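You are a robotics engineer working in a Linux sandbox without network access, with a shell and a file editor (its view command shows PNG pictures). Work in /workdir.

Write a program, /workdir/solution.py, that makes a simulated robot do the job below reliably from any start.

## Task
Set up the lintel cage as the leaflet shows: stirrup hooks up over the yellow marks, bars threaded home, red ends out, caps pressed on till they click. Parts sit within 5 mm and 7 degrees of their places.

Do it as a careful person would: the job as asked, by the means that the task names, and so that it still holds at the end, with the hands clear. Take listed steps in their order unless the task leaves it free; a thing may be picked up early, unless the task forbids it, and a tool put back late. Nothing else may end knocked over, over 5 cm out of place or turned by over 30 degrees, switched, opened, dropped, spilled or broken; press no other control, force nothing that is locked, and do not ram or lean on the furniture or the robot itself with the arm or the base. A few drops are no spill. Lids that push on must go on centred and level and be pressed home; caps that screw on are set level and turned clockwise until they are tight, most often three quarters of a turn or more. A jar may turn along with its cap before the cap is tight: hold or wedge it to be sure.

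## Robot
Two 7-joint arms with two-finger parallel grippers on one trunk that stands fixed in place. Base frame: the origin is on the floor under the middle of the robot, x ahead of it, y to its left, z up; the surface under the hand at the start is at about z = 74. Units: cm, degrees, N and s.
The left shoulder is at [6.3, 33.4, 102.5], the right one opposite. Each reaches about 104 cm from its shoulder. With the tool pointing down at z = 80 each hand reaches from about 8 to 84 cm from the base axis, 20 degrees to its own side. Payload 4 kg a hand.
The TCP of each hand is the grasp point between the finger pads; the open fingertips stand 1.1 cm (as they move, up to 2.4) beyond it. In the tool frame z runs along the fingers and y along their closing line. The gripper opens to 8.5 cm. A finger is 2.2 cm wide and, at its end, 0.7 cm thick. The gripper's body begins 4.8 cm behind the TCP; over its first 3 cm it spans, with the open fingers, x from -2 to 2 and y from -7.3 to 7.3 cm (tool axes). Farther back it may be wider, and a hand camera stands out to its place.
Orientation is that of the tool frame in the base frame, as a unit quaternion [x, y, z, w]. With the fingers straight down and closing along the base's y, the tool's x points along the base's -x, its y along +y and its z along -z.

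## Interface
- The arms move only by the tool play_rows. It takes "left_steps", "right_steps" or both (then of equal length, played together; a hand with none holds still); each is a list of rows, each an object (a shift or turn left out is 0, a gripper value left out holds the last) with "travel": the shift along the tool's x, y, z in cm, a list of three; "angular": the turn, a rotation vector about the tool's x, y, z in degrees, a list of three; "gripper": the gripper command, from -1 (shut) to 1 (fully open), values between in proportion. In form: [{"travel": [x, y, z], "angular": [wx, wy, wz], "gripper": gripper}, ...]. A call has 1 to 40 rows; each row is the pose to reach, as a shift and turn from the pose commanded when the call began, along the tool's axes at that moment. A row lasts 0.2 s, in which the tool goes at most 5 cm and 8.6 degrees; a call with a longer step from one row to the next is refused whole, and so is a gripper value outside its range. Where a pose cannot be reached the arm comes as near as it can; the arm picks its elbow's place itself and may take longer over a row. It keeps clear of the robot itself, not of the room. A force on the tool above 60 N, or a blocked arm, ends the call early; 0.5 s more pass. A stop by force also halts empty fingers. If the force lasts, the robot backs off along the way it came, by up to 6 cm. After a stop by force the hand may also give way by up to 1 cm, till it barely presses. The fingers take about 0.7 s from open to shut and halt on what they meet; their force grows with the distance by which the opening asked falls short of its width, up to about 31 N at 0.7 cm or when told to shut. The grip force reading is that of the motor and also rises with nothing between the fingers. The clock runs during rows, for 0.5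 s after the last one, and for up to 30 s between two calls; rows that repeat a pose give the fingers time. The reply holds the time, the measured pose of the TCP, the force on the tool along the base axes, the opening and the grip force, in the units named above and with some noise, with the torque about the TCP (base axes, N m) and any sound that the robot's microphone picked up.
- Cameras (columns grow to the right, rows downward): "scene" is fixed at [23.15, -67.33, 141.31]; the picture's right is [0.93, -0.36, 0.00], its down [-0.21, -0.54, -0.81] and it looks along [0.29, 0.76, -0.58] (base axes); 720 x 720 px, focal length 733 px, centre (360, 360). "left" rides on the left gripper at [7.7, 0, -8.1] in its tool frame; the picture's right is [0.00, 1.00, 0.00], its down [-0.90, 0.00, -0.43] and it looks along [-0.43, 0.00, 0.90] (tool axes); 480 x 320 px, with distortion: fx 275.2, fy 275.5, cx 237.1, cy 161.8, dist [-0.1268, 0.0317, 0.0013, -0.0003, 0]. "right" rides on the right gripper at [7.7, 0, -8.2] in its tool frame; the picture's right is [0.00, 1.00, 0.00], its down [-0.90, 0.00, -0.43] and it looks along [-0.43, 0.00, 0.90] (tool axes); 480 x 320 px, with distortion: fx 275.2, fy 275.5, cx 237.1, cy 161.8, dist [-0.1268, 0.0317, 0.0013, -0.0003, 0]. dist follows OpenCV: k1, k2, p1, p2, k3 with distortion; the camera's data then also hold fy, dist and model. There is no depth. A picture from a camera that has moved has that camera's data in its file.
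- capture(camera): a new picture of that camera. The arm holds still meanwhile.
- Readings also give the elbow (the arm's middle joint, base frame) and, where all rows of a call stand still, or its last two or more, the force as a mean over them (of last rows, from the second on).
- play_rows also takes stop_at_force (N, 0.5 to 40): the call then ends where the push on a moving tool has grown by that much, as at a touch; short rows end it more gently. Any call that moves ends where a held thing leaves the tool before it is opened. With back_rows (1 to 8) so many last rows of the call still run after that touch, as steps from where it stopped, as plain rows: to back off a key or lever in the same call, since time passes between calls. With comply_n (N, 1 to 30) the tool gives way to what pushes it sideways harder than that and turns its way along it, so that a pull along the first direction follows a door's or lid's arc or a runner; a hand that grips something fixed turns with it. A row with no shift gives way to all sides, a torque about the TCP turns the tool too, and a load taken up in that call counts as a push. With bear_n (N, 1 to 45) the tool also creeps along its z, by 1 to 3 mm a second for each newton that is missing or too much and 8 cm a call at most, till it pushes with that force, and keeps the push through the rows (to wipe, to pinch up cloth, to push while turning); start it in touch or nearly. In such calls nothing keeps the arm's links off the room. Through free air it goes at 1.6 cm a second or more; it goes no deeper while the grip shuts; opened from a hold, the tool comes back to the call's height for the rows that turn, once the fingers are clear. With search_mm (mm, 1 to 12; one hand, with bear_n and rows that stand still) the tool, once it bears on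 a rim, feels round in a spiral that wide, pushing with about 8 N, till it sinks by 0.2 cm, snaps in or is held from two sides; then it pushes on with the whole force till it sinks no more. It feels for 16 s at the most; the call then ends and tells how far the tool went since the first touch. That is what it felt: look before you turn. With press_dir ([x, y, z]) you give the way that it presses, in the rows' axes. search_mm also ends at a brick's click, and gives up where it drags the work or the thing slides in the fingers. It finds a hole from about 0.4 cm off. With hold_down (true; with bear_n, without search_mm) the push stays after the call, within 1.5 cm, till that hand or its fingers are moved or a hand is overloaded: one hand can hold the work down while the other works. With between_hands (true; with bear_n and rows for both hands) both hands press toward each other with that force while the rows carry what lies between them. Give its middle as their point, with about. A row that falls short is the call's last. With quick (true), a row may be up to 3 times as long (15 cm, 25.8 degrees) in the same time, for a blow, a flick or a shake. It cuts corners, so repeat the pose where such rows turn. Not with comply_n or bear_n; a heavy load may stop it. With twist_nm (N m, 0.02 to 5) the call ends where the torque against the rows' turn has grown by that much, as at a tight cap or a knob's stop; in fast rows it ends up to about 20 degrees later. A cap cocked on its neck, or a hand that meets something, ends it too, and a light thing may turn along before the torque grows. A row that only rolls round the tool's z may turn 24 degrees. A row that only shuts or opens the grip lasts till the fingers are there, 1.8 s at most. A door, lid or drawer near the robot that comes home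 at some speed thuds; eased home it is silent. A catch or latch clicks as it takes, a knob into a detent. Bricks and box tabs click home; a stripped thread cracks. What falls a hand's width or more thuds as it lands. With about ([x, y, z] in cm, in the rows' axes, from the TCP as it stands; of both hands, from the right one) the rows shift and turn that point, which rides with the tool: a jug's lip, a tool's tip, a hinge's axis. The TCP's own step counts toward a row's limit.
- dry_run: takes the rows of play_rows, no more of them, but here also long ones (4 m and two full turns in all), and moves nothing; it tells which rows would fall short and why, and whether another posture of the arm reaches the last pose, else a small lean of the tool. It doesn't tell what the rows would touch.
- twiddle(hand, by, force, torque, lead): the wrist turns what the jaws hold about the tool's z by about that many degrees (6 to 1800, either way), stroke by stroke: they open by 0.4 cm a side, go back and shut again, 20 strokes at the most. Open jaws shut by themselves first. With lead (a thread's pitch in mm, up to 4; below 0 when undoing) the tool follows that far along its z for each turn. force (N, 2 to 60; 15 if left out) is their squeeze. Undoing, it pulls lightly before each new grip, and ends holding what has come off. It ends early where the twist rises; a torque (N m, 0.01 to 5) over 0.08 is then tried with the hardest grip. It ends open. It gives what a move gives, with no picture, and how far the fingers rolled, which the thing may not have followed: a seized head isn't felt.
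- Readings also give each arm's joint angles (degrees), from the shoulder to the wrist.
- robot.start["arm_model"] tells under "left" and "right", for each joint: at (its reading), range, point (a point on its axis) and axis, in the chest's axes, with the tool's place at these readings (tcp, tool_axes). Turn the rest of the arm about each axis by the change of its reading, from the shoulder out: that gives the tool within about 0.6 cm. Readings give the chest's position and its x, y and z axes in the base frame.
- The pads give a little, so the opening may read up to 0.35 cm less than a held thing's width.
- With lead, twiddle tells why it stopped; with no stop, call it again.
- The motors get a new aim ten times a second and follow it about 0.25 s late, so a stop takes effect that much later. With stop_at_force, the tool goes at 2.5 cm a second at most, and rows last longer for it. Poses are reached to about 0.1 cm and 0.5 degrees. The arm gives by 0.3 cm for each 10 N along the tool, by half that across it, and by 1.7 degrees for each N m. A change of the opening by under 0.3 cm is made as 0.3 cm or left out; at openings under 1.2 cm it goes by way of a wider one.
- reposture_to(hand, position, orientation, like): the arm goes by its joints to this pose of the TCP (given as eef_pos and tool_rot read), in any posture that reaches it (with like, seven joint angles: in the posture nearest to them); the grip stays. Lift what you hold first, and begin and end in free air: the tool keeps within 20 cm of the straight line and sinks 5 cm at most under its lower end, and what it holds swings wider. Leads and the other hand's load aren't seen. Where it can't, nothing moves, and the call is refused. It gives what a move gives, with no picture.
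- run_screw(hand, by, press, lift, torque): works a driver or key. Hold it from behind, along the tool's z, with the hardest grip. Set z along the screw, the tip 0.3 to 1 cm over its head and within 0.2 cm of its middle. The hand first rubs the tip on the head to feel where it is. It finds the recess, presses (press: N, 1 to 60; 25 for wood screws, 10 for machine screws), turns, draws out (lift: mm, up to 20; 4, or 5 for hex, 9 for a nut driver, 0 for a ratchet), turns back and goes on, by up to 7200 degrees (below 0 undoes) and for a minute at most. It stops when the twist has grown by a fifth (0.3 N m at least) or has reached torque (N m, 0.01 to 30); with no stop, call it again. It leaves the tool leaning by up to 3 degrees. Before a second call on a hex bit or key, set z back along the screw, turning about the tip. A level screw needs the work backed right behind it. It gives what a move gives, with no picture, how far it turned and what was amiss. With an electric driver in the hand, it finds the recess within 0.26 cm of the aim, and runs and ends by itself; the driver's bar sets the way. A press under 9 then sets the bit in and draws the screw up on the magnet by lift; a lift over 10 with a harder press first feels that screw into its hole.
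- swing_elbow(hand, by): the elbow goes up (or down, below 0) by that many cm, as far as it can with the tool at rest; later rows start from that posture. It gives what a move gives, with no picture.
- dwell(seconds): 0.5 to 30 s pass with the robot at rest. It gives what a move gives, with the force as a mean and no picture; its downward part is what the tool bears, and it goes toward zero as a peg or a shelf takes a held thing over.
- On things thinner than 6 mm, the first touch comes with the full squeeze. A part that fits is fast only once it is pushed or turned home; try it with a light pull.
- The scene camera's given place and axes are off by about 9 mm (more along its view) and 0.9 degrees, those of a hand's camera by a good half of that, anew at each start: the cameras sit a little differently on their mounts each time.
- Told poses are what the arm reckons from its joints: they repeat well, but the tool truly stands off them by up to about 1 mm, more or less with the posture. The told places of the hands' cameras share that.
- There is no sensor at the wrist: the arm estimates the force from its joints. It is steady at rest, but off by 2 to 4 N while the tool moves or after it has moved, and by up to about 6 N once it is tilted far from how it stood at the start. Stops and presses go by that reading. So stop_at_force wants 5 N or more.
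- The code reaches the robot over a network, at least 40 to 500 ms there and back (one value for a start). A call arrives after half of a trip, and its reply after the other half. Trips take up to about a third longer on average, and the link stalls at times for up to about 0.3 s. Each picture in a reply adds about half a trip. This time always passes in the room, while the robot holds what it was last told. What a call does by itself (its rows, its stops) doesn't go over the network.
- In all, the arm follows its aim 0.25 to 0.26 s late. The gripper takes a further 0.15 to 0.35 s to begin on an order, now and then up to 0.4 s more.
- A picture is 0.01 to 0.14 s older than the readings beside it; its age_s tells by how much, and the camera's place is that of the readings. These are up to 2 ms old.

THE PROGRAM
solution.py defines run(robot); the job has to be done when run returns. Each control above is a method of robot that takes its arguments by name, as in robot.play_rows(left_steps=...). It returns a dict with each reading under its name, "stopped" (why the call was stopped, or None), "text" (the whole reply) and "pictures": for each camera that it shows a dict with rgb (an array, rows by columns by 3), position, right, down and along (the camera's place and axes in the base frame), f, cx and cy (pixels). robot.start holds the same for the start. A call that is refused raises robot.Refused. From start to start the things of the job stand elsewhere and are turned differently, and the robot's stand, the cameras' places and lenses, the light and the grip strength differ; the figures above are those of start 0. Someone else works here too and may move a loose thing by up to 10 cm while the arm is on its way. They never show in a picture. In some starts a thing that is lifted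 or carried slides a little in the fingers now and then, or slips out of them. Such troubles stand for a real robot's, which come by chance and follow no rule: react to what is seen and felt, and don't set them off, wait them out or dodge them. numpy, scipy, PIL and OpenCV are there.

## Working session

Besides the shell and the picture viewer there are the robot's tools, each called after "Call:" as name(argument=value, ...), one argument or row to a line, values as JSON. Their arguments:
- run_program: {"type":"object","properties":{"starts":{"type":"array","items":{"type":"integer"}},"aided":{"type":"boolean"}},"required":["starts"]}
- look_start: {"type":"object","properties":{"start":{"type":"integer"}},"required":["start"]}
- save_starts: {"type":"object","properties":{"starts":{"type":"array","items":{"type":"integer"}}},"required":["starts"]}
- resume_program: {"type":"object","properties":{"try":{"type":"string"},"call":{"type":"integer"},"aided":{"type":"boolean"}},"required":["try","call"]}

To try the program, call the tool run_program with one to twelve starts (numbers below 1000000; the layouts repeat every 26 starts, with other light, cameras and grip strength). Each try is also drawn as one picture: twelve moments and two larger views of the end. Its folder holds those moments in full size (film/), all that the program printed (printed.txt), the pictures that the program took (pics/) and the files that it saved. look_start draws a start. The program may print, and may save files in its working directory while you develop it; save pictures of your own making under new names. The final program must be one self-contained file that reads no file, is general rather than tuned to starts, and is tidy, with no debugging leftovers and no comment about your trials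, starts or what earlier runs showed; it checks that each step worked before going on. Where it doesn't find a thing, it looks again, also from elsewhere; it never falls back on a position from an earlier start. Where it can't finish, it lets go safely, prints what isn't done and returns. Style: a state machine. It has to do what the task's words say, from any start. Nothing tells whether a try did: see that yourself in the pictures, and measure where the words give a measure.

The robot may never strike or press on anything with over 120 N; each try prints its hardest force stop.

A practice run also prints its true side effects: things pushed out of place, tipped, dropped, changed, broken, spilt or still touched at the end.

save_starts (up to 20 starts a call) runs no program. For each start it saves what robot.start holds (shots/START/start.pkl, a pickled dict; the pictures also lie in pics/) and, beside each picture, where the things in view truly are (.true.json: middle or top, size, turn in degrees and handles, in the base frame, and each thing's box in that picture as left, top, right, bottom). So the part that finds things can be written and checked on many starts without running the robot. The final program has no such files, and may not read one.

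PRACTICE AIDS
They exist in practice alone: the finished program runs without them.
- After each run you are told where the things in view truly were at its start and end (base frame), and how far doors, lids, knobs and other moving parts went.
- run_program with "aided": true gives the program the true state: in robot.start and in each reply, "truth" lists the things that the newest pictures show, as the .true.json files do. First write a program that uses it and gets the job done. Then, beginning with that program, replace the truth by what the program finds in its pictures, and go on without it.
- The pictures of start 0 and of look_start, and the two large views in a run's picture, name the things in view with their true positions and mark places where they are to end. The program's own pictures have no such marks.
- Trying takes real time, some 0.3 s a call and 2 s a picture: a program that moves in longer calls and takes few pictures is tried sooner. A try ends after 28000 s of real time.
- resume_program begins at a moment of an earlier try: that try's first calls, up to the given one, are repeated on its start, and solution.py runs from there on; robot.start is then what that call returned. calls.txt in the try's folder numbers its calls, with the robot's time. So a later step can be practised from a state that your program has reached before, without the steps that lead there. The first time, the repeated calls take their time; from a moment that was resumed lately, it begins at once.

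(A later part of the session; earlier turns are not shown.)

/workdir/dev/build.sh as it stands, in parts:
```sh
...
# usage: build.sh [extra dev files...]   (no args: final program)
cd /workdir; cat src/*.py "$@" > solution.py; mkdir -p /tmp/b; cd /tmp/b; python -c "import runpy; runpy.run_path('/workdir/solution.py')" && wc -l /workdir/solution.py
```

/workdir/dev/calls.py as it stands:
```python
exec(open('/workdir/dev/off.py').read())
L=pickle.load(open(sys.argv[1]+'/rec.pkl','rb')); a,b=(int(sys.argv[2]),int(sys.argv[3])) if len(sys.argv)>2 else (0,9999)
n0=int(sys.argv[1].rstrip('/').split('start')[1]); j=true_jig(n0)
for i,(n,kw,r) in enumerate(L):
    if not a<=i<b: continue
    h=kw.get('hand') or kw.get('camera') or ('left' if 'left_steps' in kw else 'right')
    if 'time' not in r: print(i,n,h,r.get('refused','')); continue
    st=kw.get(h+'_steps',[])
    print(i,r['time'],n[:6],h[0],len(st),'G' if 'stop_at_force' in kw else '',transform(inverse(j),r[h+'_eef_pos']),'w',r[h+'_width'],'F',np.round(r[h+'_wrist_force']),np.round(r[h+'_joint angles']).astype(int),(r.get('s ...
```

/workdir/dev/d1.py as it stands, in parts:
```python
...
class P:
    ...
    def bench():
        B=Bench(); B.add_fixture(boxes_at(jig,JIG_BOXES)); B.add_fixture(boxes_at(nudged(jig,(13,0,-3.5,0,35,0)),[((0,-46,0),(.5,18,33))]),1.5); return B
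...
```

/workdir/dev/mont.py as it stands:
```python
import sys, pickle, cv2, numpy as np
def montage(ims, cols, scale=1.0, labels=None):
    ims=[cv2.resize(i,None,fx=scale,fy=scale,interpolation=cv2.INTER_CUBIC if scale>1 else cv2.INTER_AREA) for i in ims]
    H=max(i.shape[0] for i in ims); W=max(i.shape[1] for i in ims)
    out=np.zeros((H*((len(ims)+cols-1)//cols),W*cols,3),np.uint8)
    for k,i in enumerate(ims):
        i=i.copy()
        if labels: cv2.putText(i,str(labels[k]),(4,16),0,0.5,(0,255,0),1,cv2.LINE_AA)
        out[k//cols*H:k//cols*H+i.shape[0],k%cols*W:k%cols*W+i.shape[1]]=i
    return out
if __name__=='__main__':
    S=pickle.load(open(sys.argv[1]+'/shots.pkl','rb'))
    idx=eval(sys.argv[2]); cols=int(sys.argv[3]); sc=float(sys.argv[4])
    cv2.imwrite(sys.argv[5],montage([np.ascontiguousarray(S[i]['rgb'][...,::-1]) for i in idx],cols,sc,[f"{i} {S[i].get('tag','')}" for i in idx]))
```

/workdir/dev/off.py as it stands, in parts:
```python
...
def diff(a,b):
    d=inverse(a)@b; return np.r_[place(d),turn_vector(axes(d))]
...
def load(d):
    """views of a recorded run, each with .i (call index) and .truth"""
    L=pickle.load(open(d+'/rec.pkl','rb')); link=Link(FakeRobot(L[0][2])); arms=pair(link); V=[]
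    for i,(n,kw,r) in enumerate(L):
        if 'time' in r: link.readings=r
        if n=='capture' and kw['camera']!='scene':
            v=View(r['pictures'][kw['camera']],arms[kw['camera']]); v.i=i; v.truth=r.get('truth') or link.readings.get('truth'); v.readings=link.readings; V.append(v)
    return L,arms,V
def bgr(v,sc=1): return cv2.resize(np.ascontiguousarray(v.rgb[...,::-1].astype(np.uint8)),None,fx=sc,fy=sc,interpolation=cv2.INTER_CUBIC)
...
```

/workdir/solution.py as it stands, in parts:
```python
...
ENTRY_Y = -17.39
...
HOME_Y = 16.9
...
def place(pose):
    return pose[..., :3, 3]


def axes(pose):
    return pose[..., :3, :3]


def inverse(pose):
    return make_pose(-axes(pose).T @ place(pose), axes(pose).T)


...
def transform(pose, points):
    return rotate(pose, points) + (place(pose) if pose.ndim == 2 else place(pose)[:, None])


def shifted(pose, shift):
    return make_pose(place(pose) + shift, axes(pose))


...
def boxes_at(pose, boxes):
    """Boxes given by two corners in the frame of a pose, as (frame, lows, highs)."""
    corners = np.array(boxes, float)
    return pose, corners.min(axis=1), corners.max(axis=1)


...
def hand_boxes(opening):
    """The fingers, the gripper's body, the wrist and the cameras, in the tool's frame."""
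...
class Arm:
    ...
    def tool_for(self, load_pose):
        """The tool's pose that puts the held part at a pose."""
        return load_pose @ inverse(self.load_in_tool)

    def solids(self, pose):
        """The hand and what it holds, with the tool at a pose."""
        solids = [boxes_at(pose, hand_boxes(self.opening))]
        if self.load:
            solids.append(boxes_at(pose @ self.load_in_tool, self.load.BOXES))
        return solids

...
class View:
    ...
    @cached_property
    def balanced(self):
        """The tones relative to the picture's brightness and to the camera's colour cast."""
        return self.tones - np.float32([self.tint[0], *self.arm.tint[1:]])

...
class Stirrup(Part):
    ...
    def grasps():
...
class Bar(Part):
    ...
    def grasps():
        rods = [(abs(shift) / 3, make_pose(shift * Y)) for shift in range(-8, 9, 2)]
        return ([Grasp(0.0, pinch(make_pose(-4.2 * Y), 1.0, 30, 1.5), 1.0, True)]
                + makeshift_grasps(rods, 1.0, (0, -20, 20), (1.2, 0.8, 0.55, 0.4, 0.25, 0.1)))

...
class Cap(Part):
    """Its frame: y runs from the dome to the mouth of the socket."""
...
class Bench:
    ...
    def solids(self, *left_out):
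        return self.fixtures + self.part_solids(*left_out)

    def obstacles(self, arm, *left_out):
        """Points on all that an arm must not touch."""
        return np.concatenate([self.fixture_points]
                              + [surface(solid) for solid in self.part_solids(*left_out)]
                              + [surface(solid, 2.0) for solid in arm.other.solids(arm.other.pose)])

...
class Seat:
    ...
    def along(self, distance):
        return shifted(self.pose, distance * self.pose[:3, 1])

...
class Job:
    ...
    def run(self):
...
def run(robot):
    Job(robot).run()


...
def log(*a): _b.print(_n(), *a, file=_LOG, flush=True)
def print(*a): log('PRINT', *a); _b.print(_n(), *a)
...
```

Call:
run_program(
  starts=[3,5],
  aided=true,
)

```text
start 3: the program ran to its end; ended at 412 s after 193 calls; force stops 0; side effects: none; picture: runs/014_start3/film.png
truly, at the start (base frame, cm): lintel stirrup middle [40.0, 30.7, 80.3], turned -90.0 degrees; lintel stirrup middle [40.0, 25.7, 80.3], turned -90.0 degrees; lintel stirrup middle [40.0, 20.7, 80.3], turned -90.0 degrees; lintel stirrup middle [40.0, 15.7, 80.3], turned -90.0 degrees; lintel stirrup middle [39.9, 10.7, 80.3], turned -90.0 degrees; red-ended bar middle [35.9, -18.1, 76.1], turned 180.0 degrees; red-ended bar middle [39.8, -18.1, 76.1], turned 0.0 degrees; red-ended bar middle [43.8, -18.2, 76.1], turned 0.0 degrees; red-ended bar middle [47.9, -18.2, 76.1], turned 180.0 degrees; mushroom cap middle [65.9, -11.2, 76.4], turned 176.0 degrees; mushroom cap middle [65.9, -19.0, 76.4], turned 176.0 degrees; mushroom cap middle [65.8, -26.8, 76.4], turned 176.0 degrees; mushroom cap middle [65.8, -34.6, 76.4], turned 176.0 degrees
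truly, at the end (base frame, cm): lintel stirrup middle [57.6, 28.9, 83.0], turned -91.0 degrees; lintel stirrup middle [57.5, 23.2, 83.0], turned 90.0 degrees; lintel stirrup middle [57.5, 17.9, 83.0], turned -90.0 degrees; lintel stirrup middle [57.4, 12.1, 83.0], turned 90.0 degrees; lintel stirrup middle [57.5, 6.7, 83.0], turned -90.0 degrees; red-ended bar middle [35.9, -18.1, 76.1], turned 180.0 degrees; red-ended bar middle [39.8, -18.1, 76.1], turned 0.0 degrees; red-ended bar middle [43.8, -18.2, 76.1], turned 0.0 degrees; red-ended bar middle [60.6, 15.1, 78.8], turned 180.0 degrees; mushroom cap middle [65.9, -11.2, 76.4], turned 176.0 degrees; mushroom cap middle [65.9, -19.0, 76.4], turned 176.0 degrees; mushroom cap middle [65.8, -26.8, 76.4], turned 176.0 degrees; mushroom cap middle [65.8, -34.6, 76.4], turned 176.0 degrees
187 thread_bar: no clear way for the right hand
187 thread_bar: no clear way for the right hand
187 thread_bar: no clear way for the right hand
187 thread_bar: no clear way for the right hand
187 thread_bar: no clear way for the right hand
187 thread_bar: no clear way for the right hand
187 thread_bar: no clear way for the right hand
187 thread_bar: no clear way for the right hand
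187 thread_bar: no clear way for the right hand
193 Not done: lower near bar, lower far cap, lower near cap, upper far bar, upper near bar, upper far cap, upper near cap

start 5: the program ran to its end; ended at 571 s after 293 calls; force stops 0; side effects: none; picture: runs/014_start5/film.png
truly, at the start (base frame, cm): lintel stirrup middle [49.0, 33.2, 80.3], turned -94.0 degrees; lintel stirrup middle [48.6, 28.2, 80.3], turned -94.0 degrees; lintel stirrup middle [48.2, 23.2, 80.3], turned -94.0 degrees; lintel stirrup middle [47.9, 18.2, 80.3], turned -94.0 degrees; lintel stirrup middle [47.5, 13.2, 80.3], turned -94.0 degrees; red-ended bar middle [41.5, -15.3, 76.1], turned 176.0 degrees; red-ended bar middle [45.3, -15.6, 76.1], turned -4.0 degrees; red-ended bar middle [49.3, -15.9, 76.1], turned -4.0 degrees; red-ended bar middle [53.4, -16.2, 76.1], turned 176.0 degrees; mushroom cap middle [71.8, -10.5, 76.4], turned 172.0 degrees; mushroom cap middle [71.2, -18.3, 76.4], turned 172.0 degrees; mushroom cap middle [70.7, -26.0, 76.4], turned 172.0 degrees; mushroom cap middle [70.1, -33.8, 76.4], turned 172.0 degrees
truly, at the end (base frame, cm): lintel stirrup middle [65.9, 24.5, 83.0], turned 87.0 degrees; lintel stirrup middle [65.6, 19.1, 83.0], turned -94.0 degrees; lintel stirrup middle [65.0, 13.5, 83.0], turned 86.0 degrees; lintel stirrup middle [64.8, 8.1, 83.0], turned -95.0 degrees; red-ended bar middle [41.5, -15.3, 76.1], turned 176.0 degrees; red-ended bar middle [45.3, -15.6, 76.1], turned -4.0 degrees; red-ended bar middle [62.2, 16.6, 78.8], turned -4.0 degrees; red-ended bar middle [68.4, 16.1, 78.8], turned 176.0 degrees; mushroom cap middle [71.6, -10.5, 76.4], turned 170.0 degrees; mushroom cap middle [71.2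, -18.3, 76.4], turned 172.0 degrees; mushroom cap middle [70.7, -26.0, 76.4], turned 172.0 degrees; mushroom cap middle [70.1, -33.8, 76.4], turned 172.0 degrees
191 thread_bar: stopped in row 18 (right hand): the held thing left the tool
282 lay_down: the robot refused reposture_to: it found no way there; nothing moved
283 lay_down: the robot refused reposture_to: it found no way there; nothing moved
284 lay_down: the robot refused reposture_to: it found no way there; nothing moved
285 lay_down: the robot refused reposture_to: it found no way there; nothing moved
286 lay_down: the robot refused reposture_to: it found no way there; nothing moved
287 lay_down: the robot refused reposture_to: it found no way there; nothing moved
288 lay_down: the robot refused reposture_to: it found no way there; nothing moved
289 lay_down: the robot refused reposture_to: it found no way there; nothing moved
293 Not done: lower far cap, lower near cap, upper far bar, upper near bar, upper far cap, upper near cap
```

```bash
cd /workdir && cat runs/014_start3/log.txt | head -75 | cut -c1-200
```

```text
0 == find_jig None t 0.0 cpu 0
1 spot 0.97
1 cal [57.02 17.93 77.5 ] [-0.    0.   -0.52] [0.99] [-0.01 -0.15  0.29 -0.27  0.43  0.21] [0. 0. 0. 0. 0. 0.]
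1 == measure_jig None t 0.0 cpu 1
34 cal [57.5  17.71 77.51] [ 0.   -0.   -0.31] [0.92 1.   0.95 0.89 0.98 0.98 0.94 1.   0.97 0.99 0.99 1.  ] [-0.24  0.21  0.49 -0.31  0.49  0.07] [ 0.57  0.02 -0.6  -0.48  0.19  0.57]
34 == survey None t 78.9 cpu 2
47 search bar 4 4 views 6
47   locate bar [0.83] [-17.58 -35.9   -1.23   0.18   0.01  -0.  ] moved [ 0.    0.   -0.    0.01  0.    0.01] err [-0.08  0.01  0.18] 90
47   locate bar [0.81] [ -9.44 -35.95  -1.28   0.04   0.01  -0.01] moved [-0.  0.  0.  0.  0.  0.] err [-0.04  0.02  0.13] 90
47   locate bar [0.84] [-13.64 -35.92  -1.3    0.06   0.01   0.01] moved [0.   0.   0.   0.01 0.   0.  ] err [-0.14  0.07  0.11] 90
47   locate bar [0.8] [-21.4  -35.93  -1.17   0.03   0.01   0.  ] moved [-0.   -0.   -0.01  0.01  0.    0.  ] err [ 0.   -0.    0.24] 90
47 search cap 4 4 views 6
47   locate cap [0.75] [  8.27 -36.69  -0.96   9.35   0.11   1.28] moved [-0.01 -0.02 -0.03  3.72  0.27  2.04] err [-0.34 -0.03  0.15] 90
47   locate cap [0.68] [  8.25 -44.47  -0.84   2.75   0.04   1.31] moved [ 0.01  0.02 -0.01 -0.83 -0.01 -0.22] err [-0.3  -0.    0.27] 90
47   locate cap [0.68] [  8.23 -52.23  -0.91   4.39   0.07   1.6 ] moved [ 0.01  0.01 -0.01  0.29  0.04  0.59] err [-0.36  0.04  0.21] 90
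47   locate cap [0.66] [  8.33 -28.82  -1.03   4.74   0.11   2.37] moved [ 0.05  0.03 -0.06  4.47  0.12  2.74] err [-0.23  0.04  0.08] 90
64 search stirrup 5 5 views 6
64   locate stirrup [0.78] [-17.48  -7.1    2.71   1.9    0.53  -0.63] moved [-0.    0.    0.    0.01 -0.05 -0.01] err [ 0.07  0.01 -0.08] 1
64   locate stirrup [0.84] [-17.49  12.9    2.72   1.88   0.41  -0.31] moved [-0.   -0.   -0.   -0.06  0.04  0.01] err [ 0.08  0.01 -0.06] 1
64   locate stirrup [0.82] [-17.49  -2.09   2.78   2.03  -0.2   -0.65] moved [ 0.   -0.    0.   -0.01 -0.05  0.02] err [-0.01  0.02 -0.  ] 1
64   locate stirrup [0.82] [-17.51   7.91   2.77   2.47   0.17  -0.2 ] moved [-0.01  0.    0.    0.04  0.21  0.08] err [ 0.02  0.02 -0.02] 1
64   locate stirrup [0.79] [-17.51   2.85   2.78   1.09  -0.26  -0.22] moved [-0.  0.  0.  0. -0.  0.] err [ 0.   -0.04 -0.01] 1
64   transfer 10 1 cpu 0.2 (array([0.  , 0.5 , 0.21, 2.8 , 2.8 ]), array([0.7 , 0.05, 6.29]), array([-0.01,  0.03, -1.  ]), array([ 0.,  0., -1.]))
64 == pick stirrup 5 t 160.0 cpu 19
67   locate stirrup [0.64] [-17.48  12.94   2.72   2.     0.39   0.55] moved [ 0.01  0.03 -0.    0.11  0.    0.86] err [ 0.09  0.05 -0.06] 1
70 == seat_stirrup stirrup 5 t 184.2 cpu 20
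75   load [0.76] change [-0.11 -0.08  0.07 -0.54 -0.28  0.15] err [-0.06 -0.18  0.07] 1
77   let go [ 0.01 10.98  5.54 -0.2   0.06 -0.11] F [ 0.11 -1.    0.2 ] err [-0.04 -0.1   0.05] 0
79 == verify stirrup 5 t 200.8 cpu 20
81   locate stirrup [0.81] [ 0.07 11.13  5.42 -0.11  0.57 -0.51] moved [ 0.06  0.15 -0.11  0.09  0.5  -0.4 ] err [ 0.02 -0.06 -0.06] 1
81   transfer 10 1 cpu 0.2 (array([0.  , 0.6 , 0.21, 2.8 , 2.8 ]), array([0.7 , 0.05, 6.29]), array([-0.  ,  0.04, -1.  ]), array([ 0.,  0., -1.]))
81 == pick stirrup 4 t 200.8 cpu 21
85   locate stirrup [0.77] [-17.54   7.88   2.76   2.08   0.09   0.64] moved [-0.03 -0.03 -0.01 -0.39 -0.06  0.84] err [-0.   -0.01 -0.03] 1
88 == seat_stirrup stirrup 4 t 220.6 cpu 21
94   load [0.81] change [-0.08 -0.11 -0.1  -0.08 -0.31 -0.72] err [ 0.1   0.11 -0.15] 0
96   let go [  0.     5.51   5.45  -0.04   0.43 179.93] F [ 0.5  0.2 -1.6] err [ 0.13  0.03 -0.13] 1
98 == verify stirrup 4 t 240.1 cpu 22
100   locate stirrup [0.72] [  -0.07    5.43    5.41   -0.71   -0.7  -179.69] moved [ 0.07  0.09 -0.05  0.17 -0.48  0.38] err [ 0.06 -0.06 -0.08] 1
100   transfer 10 1 cpu 0.1 (array([0.  , 0.34, 0.21, 2.8 , 2.8 ]), array([0.7 , 0.05, 6.29]), array([ 0.  ,  0.02, -1.  ]), array([ 0.,  0., -1.]))
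100 == pick stirrup 3 t 240.1 cpu 22
102   locate stirrup [0.77] [-17.51   2.9    2.78   0.95  -0.28   0.53] moved [ 0.    0.05 -0.   -0.14 -0.01  0.75] err [ 0.01  0.   -0.01] 1
105 == seat_stirrup stirrup 3 t 249.2 cpu 22
110   load [0.81] change [ 0.02  0.01 -0.09  0.68 -0.01  0.52] err [-0.04 -0.02 -0.1 ] 0
112   let go [-0.01  0.01  5.48 -0.12 -0.1  -0.09] F [-0.1 -0.3 -0.1] err [-0.02 -0.08 -0.  ] 0
114 == verify stirrup 3 t 263.1 cpu 23
116   locate stirrup [0.8] [-0.    0.14  5.41 -1.03  0.39  0.01] moved [ 0.01  0.13 -0.07 -0.9   0.49  0.1 ] err [-0.   -0.05 -0.08] 1
116   transfer 10 1 cpu 0.1 (array([0.  , 0.27, 0.21, 2.8 , 2.8 ]), array([0.7 , 0.05, 6.29]), array([ 0.  ,  0.04, -1.  ]), array([ 0.,  0., -1.]))
116 == pick stirrup 2 t 263.1 cpu 23
119   locate stirrup [0.64] [-17.49  -2.11   2.78   1.49  -0.23   0.63] moved [ 0.   -0.02 -0.   -0.53 -0.01  1.29] err [-0.01 -0.   -0.  ] 1
122 == seat_stirrup stirrup 2 t 277.1 cpu 23
128   load [0.84] change [-0.11 -0.1  -0.16  0.57  0.16 -0.65] err [ 0.13  0.2  -0.16] 1
130   let go [ -0.01  -5.46   5.47   0.09  -0.54 180.  ] F [ 1.   -0.39 -1.4 ] err [ 0.06  0.06 -0.21] 2
132 == verify stirrup 2 t 296.1 cpu 24
134   locate stirrup [0.69] [  -0.09   -5.64    5.26   -0.8     1.43 -179.43] moved [ 0.08  0.19 -0.21 -0.57 -0.45  0.56] err [-0.02 -0.03 -0.22] 2
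134   transfer 10 1 cpu 0.0 (array([0.  , 0.21, 0.21, 2.8 , 2.8 ]), array([0.7 , 0.05, 6.29]), array([-0.01,  0.03, -1.  ]), array([ 0.,  0., -1.]))
134 == pick stirrup 1 t 296.1 cpu 24
136   locate stirrup [0.76] [-17.46  -7.05   2.71   2.59   0.52  -0.4 ] moved [ 0.02  0.06 -0.    0.69  0.    0.23] err [ 0.1   0.06 -0.08] 1
139 == seat_stirrup stirrup 1 t 305.4 cpu 24
144   load [0.84] change [-0.11 -0.08 -0.03 -1.24  0.36 -0.11] err [-0.06 -0.07 -0.13] 1
146   let go [  0.01 -10.98   5.44  -0.1    0.    -0.15] F [ 0.9 -0.1 -1.3] err [-0.05 -0.07 -0.04] 1
148 == verify stirrup 1 t 319.1 cpu 25
150   locate stirrup [0.72] [ -0.17 -11.09   5.4    1.21   0.67   0.28] moved [-0.19 -0.12 -0.04  1.31  0.67  0.43] err [-0.24 -0.08 -0.08] 2
150   transfer 1 1 cpu 0.0 (array([0.  , 0.11, 0.  , 2.6 , 3.2 ]), array([-0.  , -4.85,  1.13]), array([ 0.  ,  0.5 , -0.87]), array([ 0.  ,  0.5 , -0.87]))
150 == pick lower far bar t 319.1 cpu 25
152   locate bar [0.66] [ -9.46 -35.97  -1.35  -0.51   0.01   0.08] moved [-0.02 -0.03 -0.07 -0.55 -0.    0.09] err [-0.06 -0.01  0.07] 90
155 == thread_bar lower far bar t 330.2 cpu 25
162   load [0.85] change [-0.04 -0.23  0.05  0.56  0.02  0.22] err [-0.06 -0.19  0.05] 90
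166   let go [  3.07 -16.07   1.32   0.13   0.03   0.2 ] F [-1.3  -0.81 -3.4 ] err [-0.02 -0.27  0.04] 91
168   transfer 4 1 cpu 0.0 (array([0. , 0. , 0. , 3.2, 3.2]), array([ -0.  , -18.55,   1.13]), array([ 0.  ,  0.5 , -0.86]), array([ 0.  ,  0.5 , -0.87]))
168 == pick lower far bar t 360.6 cpu 26
170   locate bar [0.8] [  3.03 -15.94   1.3    0.1    0.01   0.08] moved [-0.05  0.13 -0.03 -0.03 -0.   -0.11] err [-0.07 -0.14  0.01] 90
173 == thread_bar lower far bar t 368.2 cpu 26
176   ! stopped in row 8 (right hand): the force on the tool changed None F [-2.  -3.3 -0.1]
176   let go [ 3.1  -2.67  1.16 -0.34  0.22  0.12] F [-1.98 -3.31 -0.1 ] err [-0.02 -0.08 -0.13] 90
180 == verify lower far bar t 384.2 cpu 26
```

```bash
cd /workdir && (head -5 runs/014_start5/log.txt; awk '$1>155' runs/014_start5/log.txt | head -75) | cut -c1-200
```

```text
0 == find_jig None t 0.0 cpu 0
1 spot 0.74
1 cal [65.07 19.92 77.5 ] [-0.  -0.  -3.7] [0.95] [-0.01 -0.04  0.07  0.46  0.29  0.15] [0. 0. 0. 0. 0. 0.]
1 == measure_jig None t 0.0 cpu 1
31 cal [65.37 19.07 77.51] [-0.02  0.03 -4.31] [0.91 1.   0.97 0.96 0.98 0.95 0.94 0.99 0.97 0.99 1.   1.  ] [-0.29 -0.12 -0.    0.12 -0.32  0.72] [-0.42 -0.32 -0.21 -0.   -0.13  0.2 ]
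157   locate bar [0.69] [ -9.34 -35.89  -1.56   0.13  -0.03   0.05] moved [ 0.05 -0.   -0.06  0.04  0.    0.02] err [-0.06  0.18 -0.12] 90
160 == thread_bar lower far bar t 318.5 cpu 25
167   load [0.73, 0.73, 0.73, 0.31, 0.25, 0.31, 0.32, 0.26, 0.05] change [-0.03 -0.28  0.11 -0.22  0.02 -0.  ] err [-0.05 -0.14 -0.01] 90
171   let go [  3.08 -16.14   1.26  -0.     0.14  -0.02] F [ 1.52 -1.49 -3.9 ] err [-0.07 -0.06 -0.02] 90
173   transfer 4 1 cpu 0.0 (array([0. , 0. , 0. , 3.2, 3.2]), array([ -0.  , -18.55,   1.13]), array([ 0.04,  0.5 , -0.87]), array([ 0.04,  0.5 , -0.87]))
173 == pick lower far bar t 347.9 cpu 25
175   locate bar [0.76] [  3.18 -16.     1.24  -0.2   -0.03   0.27] moved [ 0.1   0.14 -0.02 -0.19 -0.    0.29] err [-0.06 -0.03 -0.05] 90
178 == thread_bar lower far bar t 354.9 cpu 25
181   ! stopped in row 8 (right hand): the force on the tool changed None F [ 0.2 -4.2  0.6]
181   let go [ 3.18 -2.7   1.27 -0.14  0.11 -0.02] F [ 0.51 -4.17  0.6 ] err [-0.07  0.03 -0.02] 90
183 == verify lower far bar t 366.6 cpu 25
185   locate bar [0.65] [ 3.21 -2.56  1.2  -0.13 -0.03 -0.33] moved [ 0.04  0.15 -0.06  0.01  0.   -0.31] err [-0.03  0.18 -0.08] 90
185   transfer 1 1 cpu 0.0 (array([0.  , 0.18, 0.  , 2.6 , 3.2 ]), array([-0.  , -4.85,  1.13]), array([ 0.04,  0.5 , -0.87]), array([ 0.04,  0.5 , -0.87]))
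185 == pick lower near bar t 366.6 cpu 26
187   locate bar [0.8] [-13.53 -35.84  -1.61   0.54  -0.03   0.15] moved [ 0.05  0.02 -0.04  0.59  0.    0.12] err [-0.14  0.24 -0.17] 90
190 == thread_bar lower near bar t 375.6 cpu 26
191   ! stopped in row 18 (right hand): the held thing left the tool thud F [ 1.2 -0.3 -0.9]
191 PRINT thread_bar: stopped in row 18 (right hand): the held thing left the tool
191 == recover lower near bar t 379.8 cpu 26
193 == survey lower near bar t 382.6 cpu 26
209   locate bar [0.85] [-17.55 -35.89  -1.52   0.02  -0.03  -0.01] moved [ 0.    0.    0.01  0.02  0.   -0.03] err [-0.15  0.19 -0.09] 90
209   locate bar [0.83] [-21.39 -35.88  -1.49   0.18  -0.03   0.05] moved [ 0.   -0.    0.03  0.   -0.   -0.02] err [-0.17  0.19 -0.05] 90
209 search bar 1 1 views 6
209   locate bar [0.85] [-13.95 -38.34  -1.16  -1.4   -0.    -1.92] moved [ 0.  0. -0.  0.  0. -0.] err [-0.14  0.17 -0.12] 89
209   locate cap [0.78] [  8.32 -36.61  -1.13   2.51  -0.01   0.82] moved [-0.02 -0.03  0.01 -0.51  0.05  0.96] err [-0.3   0.22 -0.01] 90
209   locate cap [0.7] [  8.33 -28.79  -1.21   6.72   0.02   0.77] moved [-0.06 -0.05  0.04  4.38  0.19  2.35] err [-0.31  0.21 -0.09] 90
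209   locate cap [0.65] [  8.58 -52.3   -1.06  -3.     0.18  -7.92] moved [-0.04 -0.01  0.02 -0.52  0.12 -2.44] err [-0.11  0.07  0.06] 90
209   locate cap [0.57] [  8.47 -44.51  -1.02  -1.45   0.01  -2.91] moved [-0.19 -0.03  0.25 -0.12 -0.01  0.22] err [-0.23  0.04  0.11] 90
209 search cap 0 0 views 6
209   transfer 1 1 cpu 0.0 (array([0.  , 0.87, 0.  , 1.9 , 3.2 ]), array([-0.  , -4.85,  1.13]), array([ 0.05,  0.48, -0.88]), array([ 0.04,  0.5 , -0.87]))
209 == pick lower near bar t 415.8 cpu 30
212   locate bar [0.72] [-13.9  -38.36  -1.23  -1.3   -0.    -1.91] moved [ 0.05 -0.01 -0.07  0.1  -0.    0.01] err [-0.08  0.16 -0.19] 89
215 == thread_bar lower near bar t 434.9 cpu 30
222   load [0.7, 0.69, 0.7, 0.53, 0.69, 0.5, 0.2, 0.6, 0.05] change [-0.03 -0.28  0.11  0.7   0.01  0.07] err [-0.05 -0.14 -0.06] 90
226   let go [ -3.17 -16.14   1.25  -0.19   0.13   0.23] F [-0.1  -2.61 -3.  ] err [-0.1  -0.09 -0.13] 90
228   transfer 4 1 cpu 0.0 (array([0. , 0. , 0. , 3.2, 3.2]), array([ -0.  , -18.55,   1.13]), array([ 0.04,  0.5 , -0.87]), array([ 0.04,  0.5 , -0.87]))
228 == pick lower near bar t 464.3 cpu 31
230   locate bar [0.74] [ -3.09 -16.02   1.22  -0.12  -0.03   0.38] moved [ 0.09  0.11 -0.03  0.08 -0.    0.15] err [-0.12  0.12 -0.06] 90
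233 == thread_bar lower near bar t 472.0 cpu 31
236   let go [-3.02 -2.7   1.21 -0.22  0.19  0.  ] F [  0.68 -12.99   0.9 ] err [-0.04  0.   -0.08] 90
238 == verify lower near bar t 484.2 cpu 31
240   locate bar [0.76] [-2.97 -2.64  1.17 -0.25 -0.03 -0.41] moved [ 0.05  0.06 -0.04 -0.02  0.   -0.41] err [ 0.    0.07 -0.12] 90
240   transfer 1 1 cpu 0.0 None
240   transfer 73 1 cpu 0.1 (array([2.3, 0. , 0. , 6. , 6. ]), array([-0.  , -1.05,  1.24]), array([ 0.01,  0.12, -0.99]), array([-0.,  0., -1.]))
240 == pick lower far cap t 484.2 cpu 31
242   locate cap [0.86] [  8.52 -28.84  -1.3    6.39   0.01   0.66] moved [ 0.19 -0.06 -0.08 -0.33 -0.01 -0.11] err [-0.12  0.17 -0.18] 90
245 == lay_down lower far cap t 493.4 cpu 31
250   load [0.82] change [-0.07 -0.06  0.15 -4.15 -0.05 -0.02] err [-0.12  0.15 -0.08] 83
253   load [0.88] change [-0.03 -0.07  0.   -0.07 -0.11 -0.04] err [-0.18  0.02 -0.03] 88
255   let go [  8.4  -28.7   -1.1    0.     0.18  -1.5 ] F [ 0.4  -1.27  2.1 ] err [-0.11  0.02 -0.08] 88
257 == survey lower far cap t 506.9 cpu 32
273   locate bar [0.81] [-17.57 -36.16  -1.35  -0.24  -0.03  -0.02] moved [-0.02 -0.26  0.17 -0.26  0.   -0.01] err [-0.16 -0.08  0.09] 90
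273   locate bar [0.69] [-21.42 -36.15  -1.45  -0.12  -0.03   0.05] moved [-0.03 -0.27  0.04 -0.29  0.    0.  ] err [-0.2  -0.08 -0.01] 90
273 search bar 0 0 views 5
273   locate cap [0.71] [  8.37 -36.6   -1.06   0.73  -0.01   3.12] moved [ 0.06  0.01  0.06 -1.77  0.06  2.3 ] err [-0.25  0.23  0.06] 90
273   locate cap [0.63] [  8.4  -52.17  -1.     0.07  -0.03  -3.13] moved [-0.19  0.09  0.07  3.07 -0.12  4.79] err [-0.29  0.19  0.13] 90
273   locate cap [0.7] [  8.29 -44.38  -1.04  -1.18  -0.03   0.4 ] moved [-0.18  0.11 -0.02  0.26 -0.08  3.31] err [-0.41  0.16  0.08] 90
273 search cap 1 1 views 5
273   locate cap [0.75] [  8.46 -28.42  -1.28   8.41   0.12   1.94] moved [-0.    0.01  0.    1.49  0.13  0.94] err [-0.35  0.27 -0.16] 90
273   transfer 1 1 cpu 0.0 None
273   transfer 73 1 cpu 0.1 (array([2.3 , 0.02, 0.  , 6.  , 6.  ]), array([-0.  , -1.05,  1.24]), array([ 0.01,  0.15, -0.99]), array([-0.,  0., -1.]))
273 == pick lower far cap t 540.1 cpu 35
276   locate cap [0.8] [  8.63 -28.48  -1.35   8.16   0.1    1.79] moved [ 0.17 -0.07 -0.06 -0.26 -0.02 -0.15] err [-0.18  0.21 -0.23] 90
279 == lay_down lower far cap t 557.8 cpu 35
282 PRINT lay_down: the robot refused reposture_to: it found no way there; nothing moved
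282 == recover lower far cap t 560.1 cpu 35
282 == lay_down lower far cap t 560.1 cpu 35
283 PRINT lay_down: the robot refused reposture_to: it found no way there; nothing moved
283 == recover lower far cap t 560.1 cpu 35
283 == lay_down lower far cap t 560.1 cpu 35
284 PRINT lay_down: the robot refused reposture_to: it found no way there; nothing moved
284 == recover lower far cap t 560.1 cpu 35
284 == lay_down lower far cap t 560.1 cpu 35
285 PRINT lay_down: the robot refused reposture_to: it found no way there; nothing moved
285 == recover lower far cap t 560.1 cpu 35
```

```bash
cd /workdir && cat > dev/replay.py <<'E'
# replay(dir, n): runs that try's own program on its recorded replies up to call n; gives (namespace, job)
exec(open('/workdir/dev/off.py').read())
class Stop(BaseException): pass
def replay(d,n,state=None):
    d=os.path.abspath(d); L=pickle.load(open(d+'/rec.pkl','rb')); cwd=os.getcwd(); os.makedirs('/tmp/b',exist_ok=True); os.chdir('/tmp/b')
    class R:
        class Refused(Exception): pass
        start=L[0][2]; log=[L[0]]
        def __getattr__(s,name):
            def f(**kw):
                i=len(s.log)
                if i>n: raise Stop
                assert L[i][0]==name,(i,name,L[i][0]); s.log.append(L[i])
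                if 'refused' in L[i][2]: raise s.Refused(L[i][2]['refused'])
                return L[i][2]
            return f
    ns={}; exec(compile(open(d+'/solution.py').read(),d+'/solution.py','exec'),ns); job=ns['Job'](R()); ns['VIEWS']=V=[]
    ns['_wrap'](ns['Arm'],'look',lambda s,r,b: (setattr(r,'i',len(R.log)-1),V.append(r),[x.__dict__.pop(k,None) for x in V[:-8] for k in('streaks','layers','balanced')]))
    ns['print']=lambda *a:None
    def halt(s):
        if len(R.log)>n: raise Stop
    if state: ns['_wrap'](ns['Job'],state,before=halt)
    try: job.run()
    except Stop: pass
    os.chdir(cwd)
    for o in [job,job.bench,job.left,job.right,job.left.kinematics,job.right.kinematics,*job.seats,*job.bench.parts,*V]: o.__class__=globals()[type(o).__name__]
    for s in job.seats: s.kind=globals()[s.kind.__name__]
    job.holders={globals()[k.__name__]:v for k,v in job.holders.items()}
    return job,V,L
def worst(solids,P):
    out=[]
    for k,(f,lo,hi) in enumerate(solids):
        l=(P-place(f))@axes(f); o=np.maximum(lo[:,None]-l,l-hi[:,None]).max(2); b,i=np.unravel_index(o.argmin(),o.shape); out.append((round(o.min(),2),k,int(b),P[i]))
    return min(out,key=lambda t:t[0])
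E
cat > dev/q.py <<'E'
exec(open('dev/replay.py').read())
job,V,L=replay('runs/014_start3',187,'thread_bar'); a=job.right; Ji=inverse(job.jig); P=job.bench.obstacles(a)
g=a.tool_for(job.seat.along(ENTRY_Y-1.8-HOME_Y)); print(diff(job.jig,job.left.pose))
for p in(a.aim,g):
    for h in(0,2,4,8): w=worst(a.solids(shifted(p,h*Z)),P); print(h,w[:3],transform(Ji,w[3]))
job,V,L=replay('runs/014_start5',240,'pick'); a=job.right; Ji=inverse(job.jig); P=job.bench.obstacles(a,job.part); print(diff(job.jig,job.left.pose))
for p in(job.part.pose,job.seat.pose):
    w=worst([boxes_at(p@Cap.grasps()[0].tool,hand_boxes(3.8))],P); print(w[:3],transform(Ji,w[3]))
cv2.imwrite('v/m.png',np.vstack([np.hstack([bgr(v) for v in V[i:i+3]]) for i in(-7,-4)]))
E
python dev/q.py; python dev/calls.py runs/014_start5 240 284
```

```text
[-10.63 -17.94  16.58  18.8  152.06  -4.63]
0 (np.float64(0.0), 1, 0) [-14.29 -23.57  -1.43]
2 (np.float64(0.98), 1, 0) [-14.84 -23.57  -0.91]
4 (np.float64(2.09), 0, 4) [-17.03 -39.8   -0.69]
8 (np.float64(4.36), 0, 4) [-18.13 -42.2   -0.7 ]
0 (np.float64(1.39), 1, 0) [ -4.67 -17.8   -0.58]
2 (np.float64(1.8), 1, 0) [ -5.3  -17.39   1.2 ]
4 (np.float64(1.8), 1, 0) [ -5.3  -17.39   4.2 ]
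8 (np.float64(1.8), 1, 0) [ -5.3  -17.39   7.8 ]
[-17.57 -19.53  16.23  49.01 142.18  20.89]
(np.float64(-0.69), 0, 10) [  7.59 -43.01  -0.11]
(np.float64(1.33), 0, 4) [  2.55 -22.05   1.8 ]
240 capture left 
241 486.7 play_r r 4  [  8.17 -30.5    4.83] w 3.2 F [1. 1. 0.] [ 28  66  44  45 -47  80 -91]  
242 capture right 
243 488.6 play_r r 1  [  8.18 -30.45   4.88] w 6.0 F [1. 1. 0.] [ 28  66  44  45 -47  79 -91]  
244 491.5 play_r r 11 G [  8.32 -29.9   -0.21] w 6.0 F [ 2. -0.  1.] [ 29  70  44  46 -49  75 -90]  
245 493.4 play_r r 1  [  8.33 -29.9   -0.16] w 3.76 F [2. 0. 2.] [ 29  70  44  46 -49  75 -90]  
246 494.4 play_r r 1  [  8.4  -29.95   1.31] w 3.76 F [ 1.  0. -1.] [ 29  69  44  46 -48  76 -90]  
247 495.5 play_r r 2  [  8.14 -29.64   4.65] w 3.76 F [ 0. -1. -2.] [ 31  69  48  38 -44  83 -99]  
248 497.8 play_r l 4  [ -5.55 -25.1   16.73] w 2.8 F [-1.  2.  0.] [ 38  35  -5  83  21  38 142]  
249 capture left 
250 capture right 
251 499.6 play_r r 2  [  8.24 -29.71   4.48] w 3.76 F [ 1. -1.  0.] [ 29  68  45  42 -46  81 -96]  
252 capture left 
253 capture right 
254 501.4 play_r r 2  [  8.32 -29.65   4.41] w 3.76 F [ 1. -0.  1.] [ 29  68  45  41 -46  81 -96]  
255 504.1 play_r r 10 G [  8.31 -29.61  -0.07] w 3.76 F [ 0. -1.  2.] [ 30  71  46  44 -48  77 -94]  
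256 505.6 play_r r 1  [  8.31 -29.61  -0.07] w 6.0 F [ 0. -1.  1.] [ 30  71  46  44 -48  77 -94]  
257 506.9 play_r r 3  [  8.29 -30.05   4.9 ] w 6.0 F [-0. -0. -0.] [ 29  68  46  42 -46  82 -96]  
258 509.2 play_r l 4  [ -5.53 -25.21  25.64] w 2.8 F [-1.  1. -0.] [ 38  31  -6  74  18  52 148]  
259 516.4 repost l 0  [-16.06  32.12  32.02] w 2.8 F [ 1.  2. -0.] [-22  26   1  64   0  90  23]  
260 518.4 play_r r 6  [  8.28 -29.99  20.51] w 6.0 F [0. 1. 0.] [  21   64   44   13  -45  105 -108]  
261 519.7 play_r r 1  [  8.28 -29.99  20.51] w 8.52 F [ 1. -1. -1.] [  21   64   44   14  -45  105 -108]  
262 522.5 play_r r 8  [ -7.5  -45.67  25.55] w 8.52 F [-1. -1.  1.] [  42   26   63   91  -40   73 -105]  
263 capture right 
264 523.7 play_r r 1  [ -7.45 -45.65  28.54] w 8.52 F [ 1. -2. -0.] [  43   25   64   87  -38   77 -108]  
265 530.0 repost r 0  [  8.89 -46.98  28.48] w 8.52 F [ 1. -1. -1.] [-10  44   0  47 -30  84   0]  
266 531.1 play_r r 2  [  8.97 -46.95  24.85] w 8.52 F [ 1. -0.  3.] [-10  44  -1  53 -30  79   3]  
267 capture right 
268 533.9 play_r r 8  [  0.51 -33.54  29.02] w 8.52 F [ 2. -2.  0.] [14 23 -2 79 -6 53 15]  
269 capture right 
270 537.4 play_r r 12  [ -9.   -18.43  25.26] w 8.52 F [-1. -2.  1.] [41 34 -8 66 27 73 45]  
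271 capture right 
272 540.1 play_r r 8  [-12.86 -31.77  23.89] w 8.52 F [ 2. -2.  0.] [  2  15 -29 102  12  44 109]  
273 capture right 
274 548.6 play_r r 24  [  2.42 -30.66  10.11] w 8.52 F [ 1. -2.  2.] [ 24  47  13  68 -16  59 -36]  
275 551.1 play_r r 9  [  8.35 -30.3    4.79] w 8.52 F [-0. -0.  1.] [ 22  63  24  44 -30  74 -95]  
276 capture right 
277 553.0 play_r r 1  [  8.35 -30.3    4.79] w 6.0 F [ 0. -0.  1.] [ 22  63  24  44 -30  74 -95]  
278 555.8 play_r r 11 G [  8.48 -29.61  -0.26] w 6.0 F [ 1. -1.  1.] [ 22  67  23  46 -31  70 -95]  
279 557.8 play_r r 1  [  8.5  -29.64  -0.23] w 3.72 F [ 1. -1.  1.] [ 22  67  23  46 -31  70 -95]  
280 558.9 play_r r 2  [  8.46 -29.62   2.75] w 3.72 F [-0.  0. -2.] [ 22  65  23  44 -30  73 -96]  
281 560.1 play_r r 2  [  8.24 -29.75   4.68] w 3.72 F [-0. -0.  0.] [  26   66   28   38  -26   79 -105]  
282 reposture_to left it found no way there; nothing moved
283 reposture_to left it found no way there; nothing moved
```

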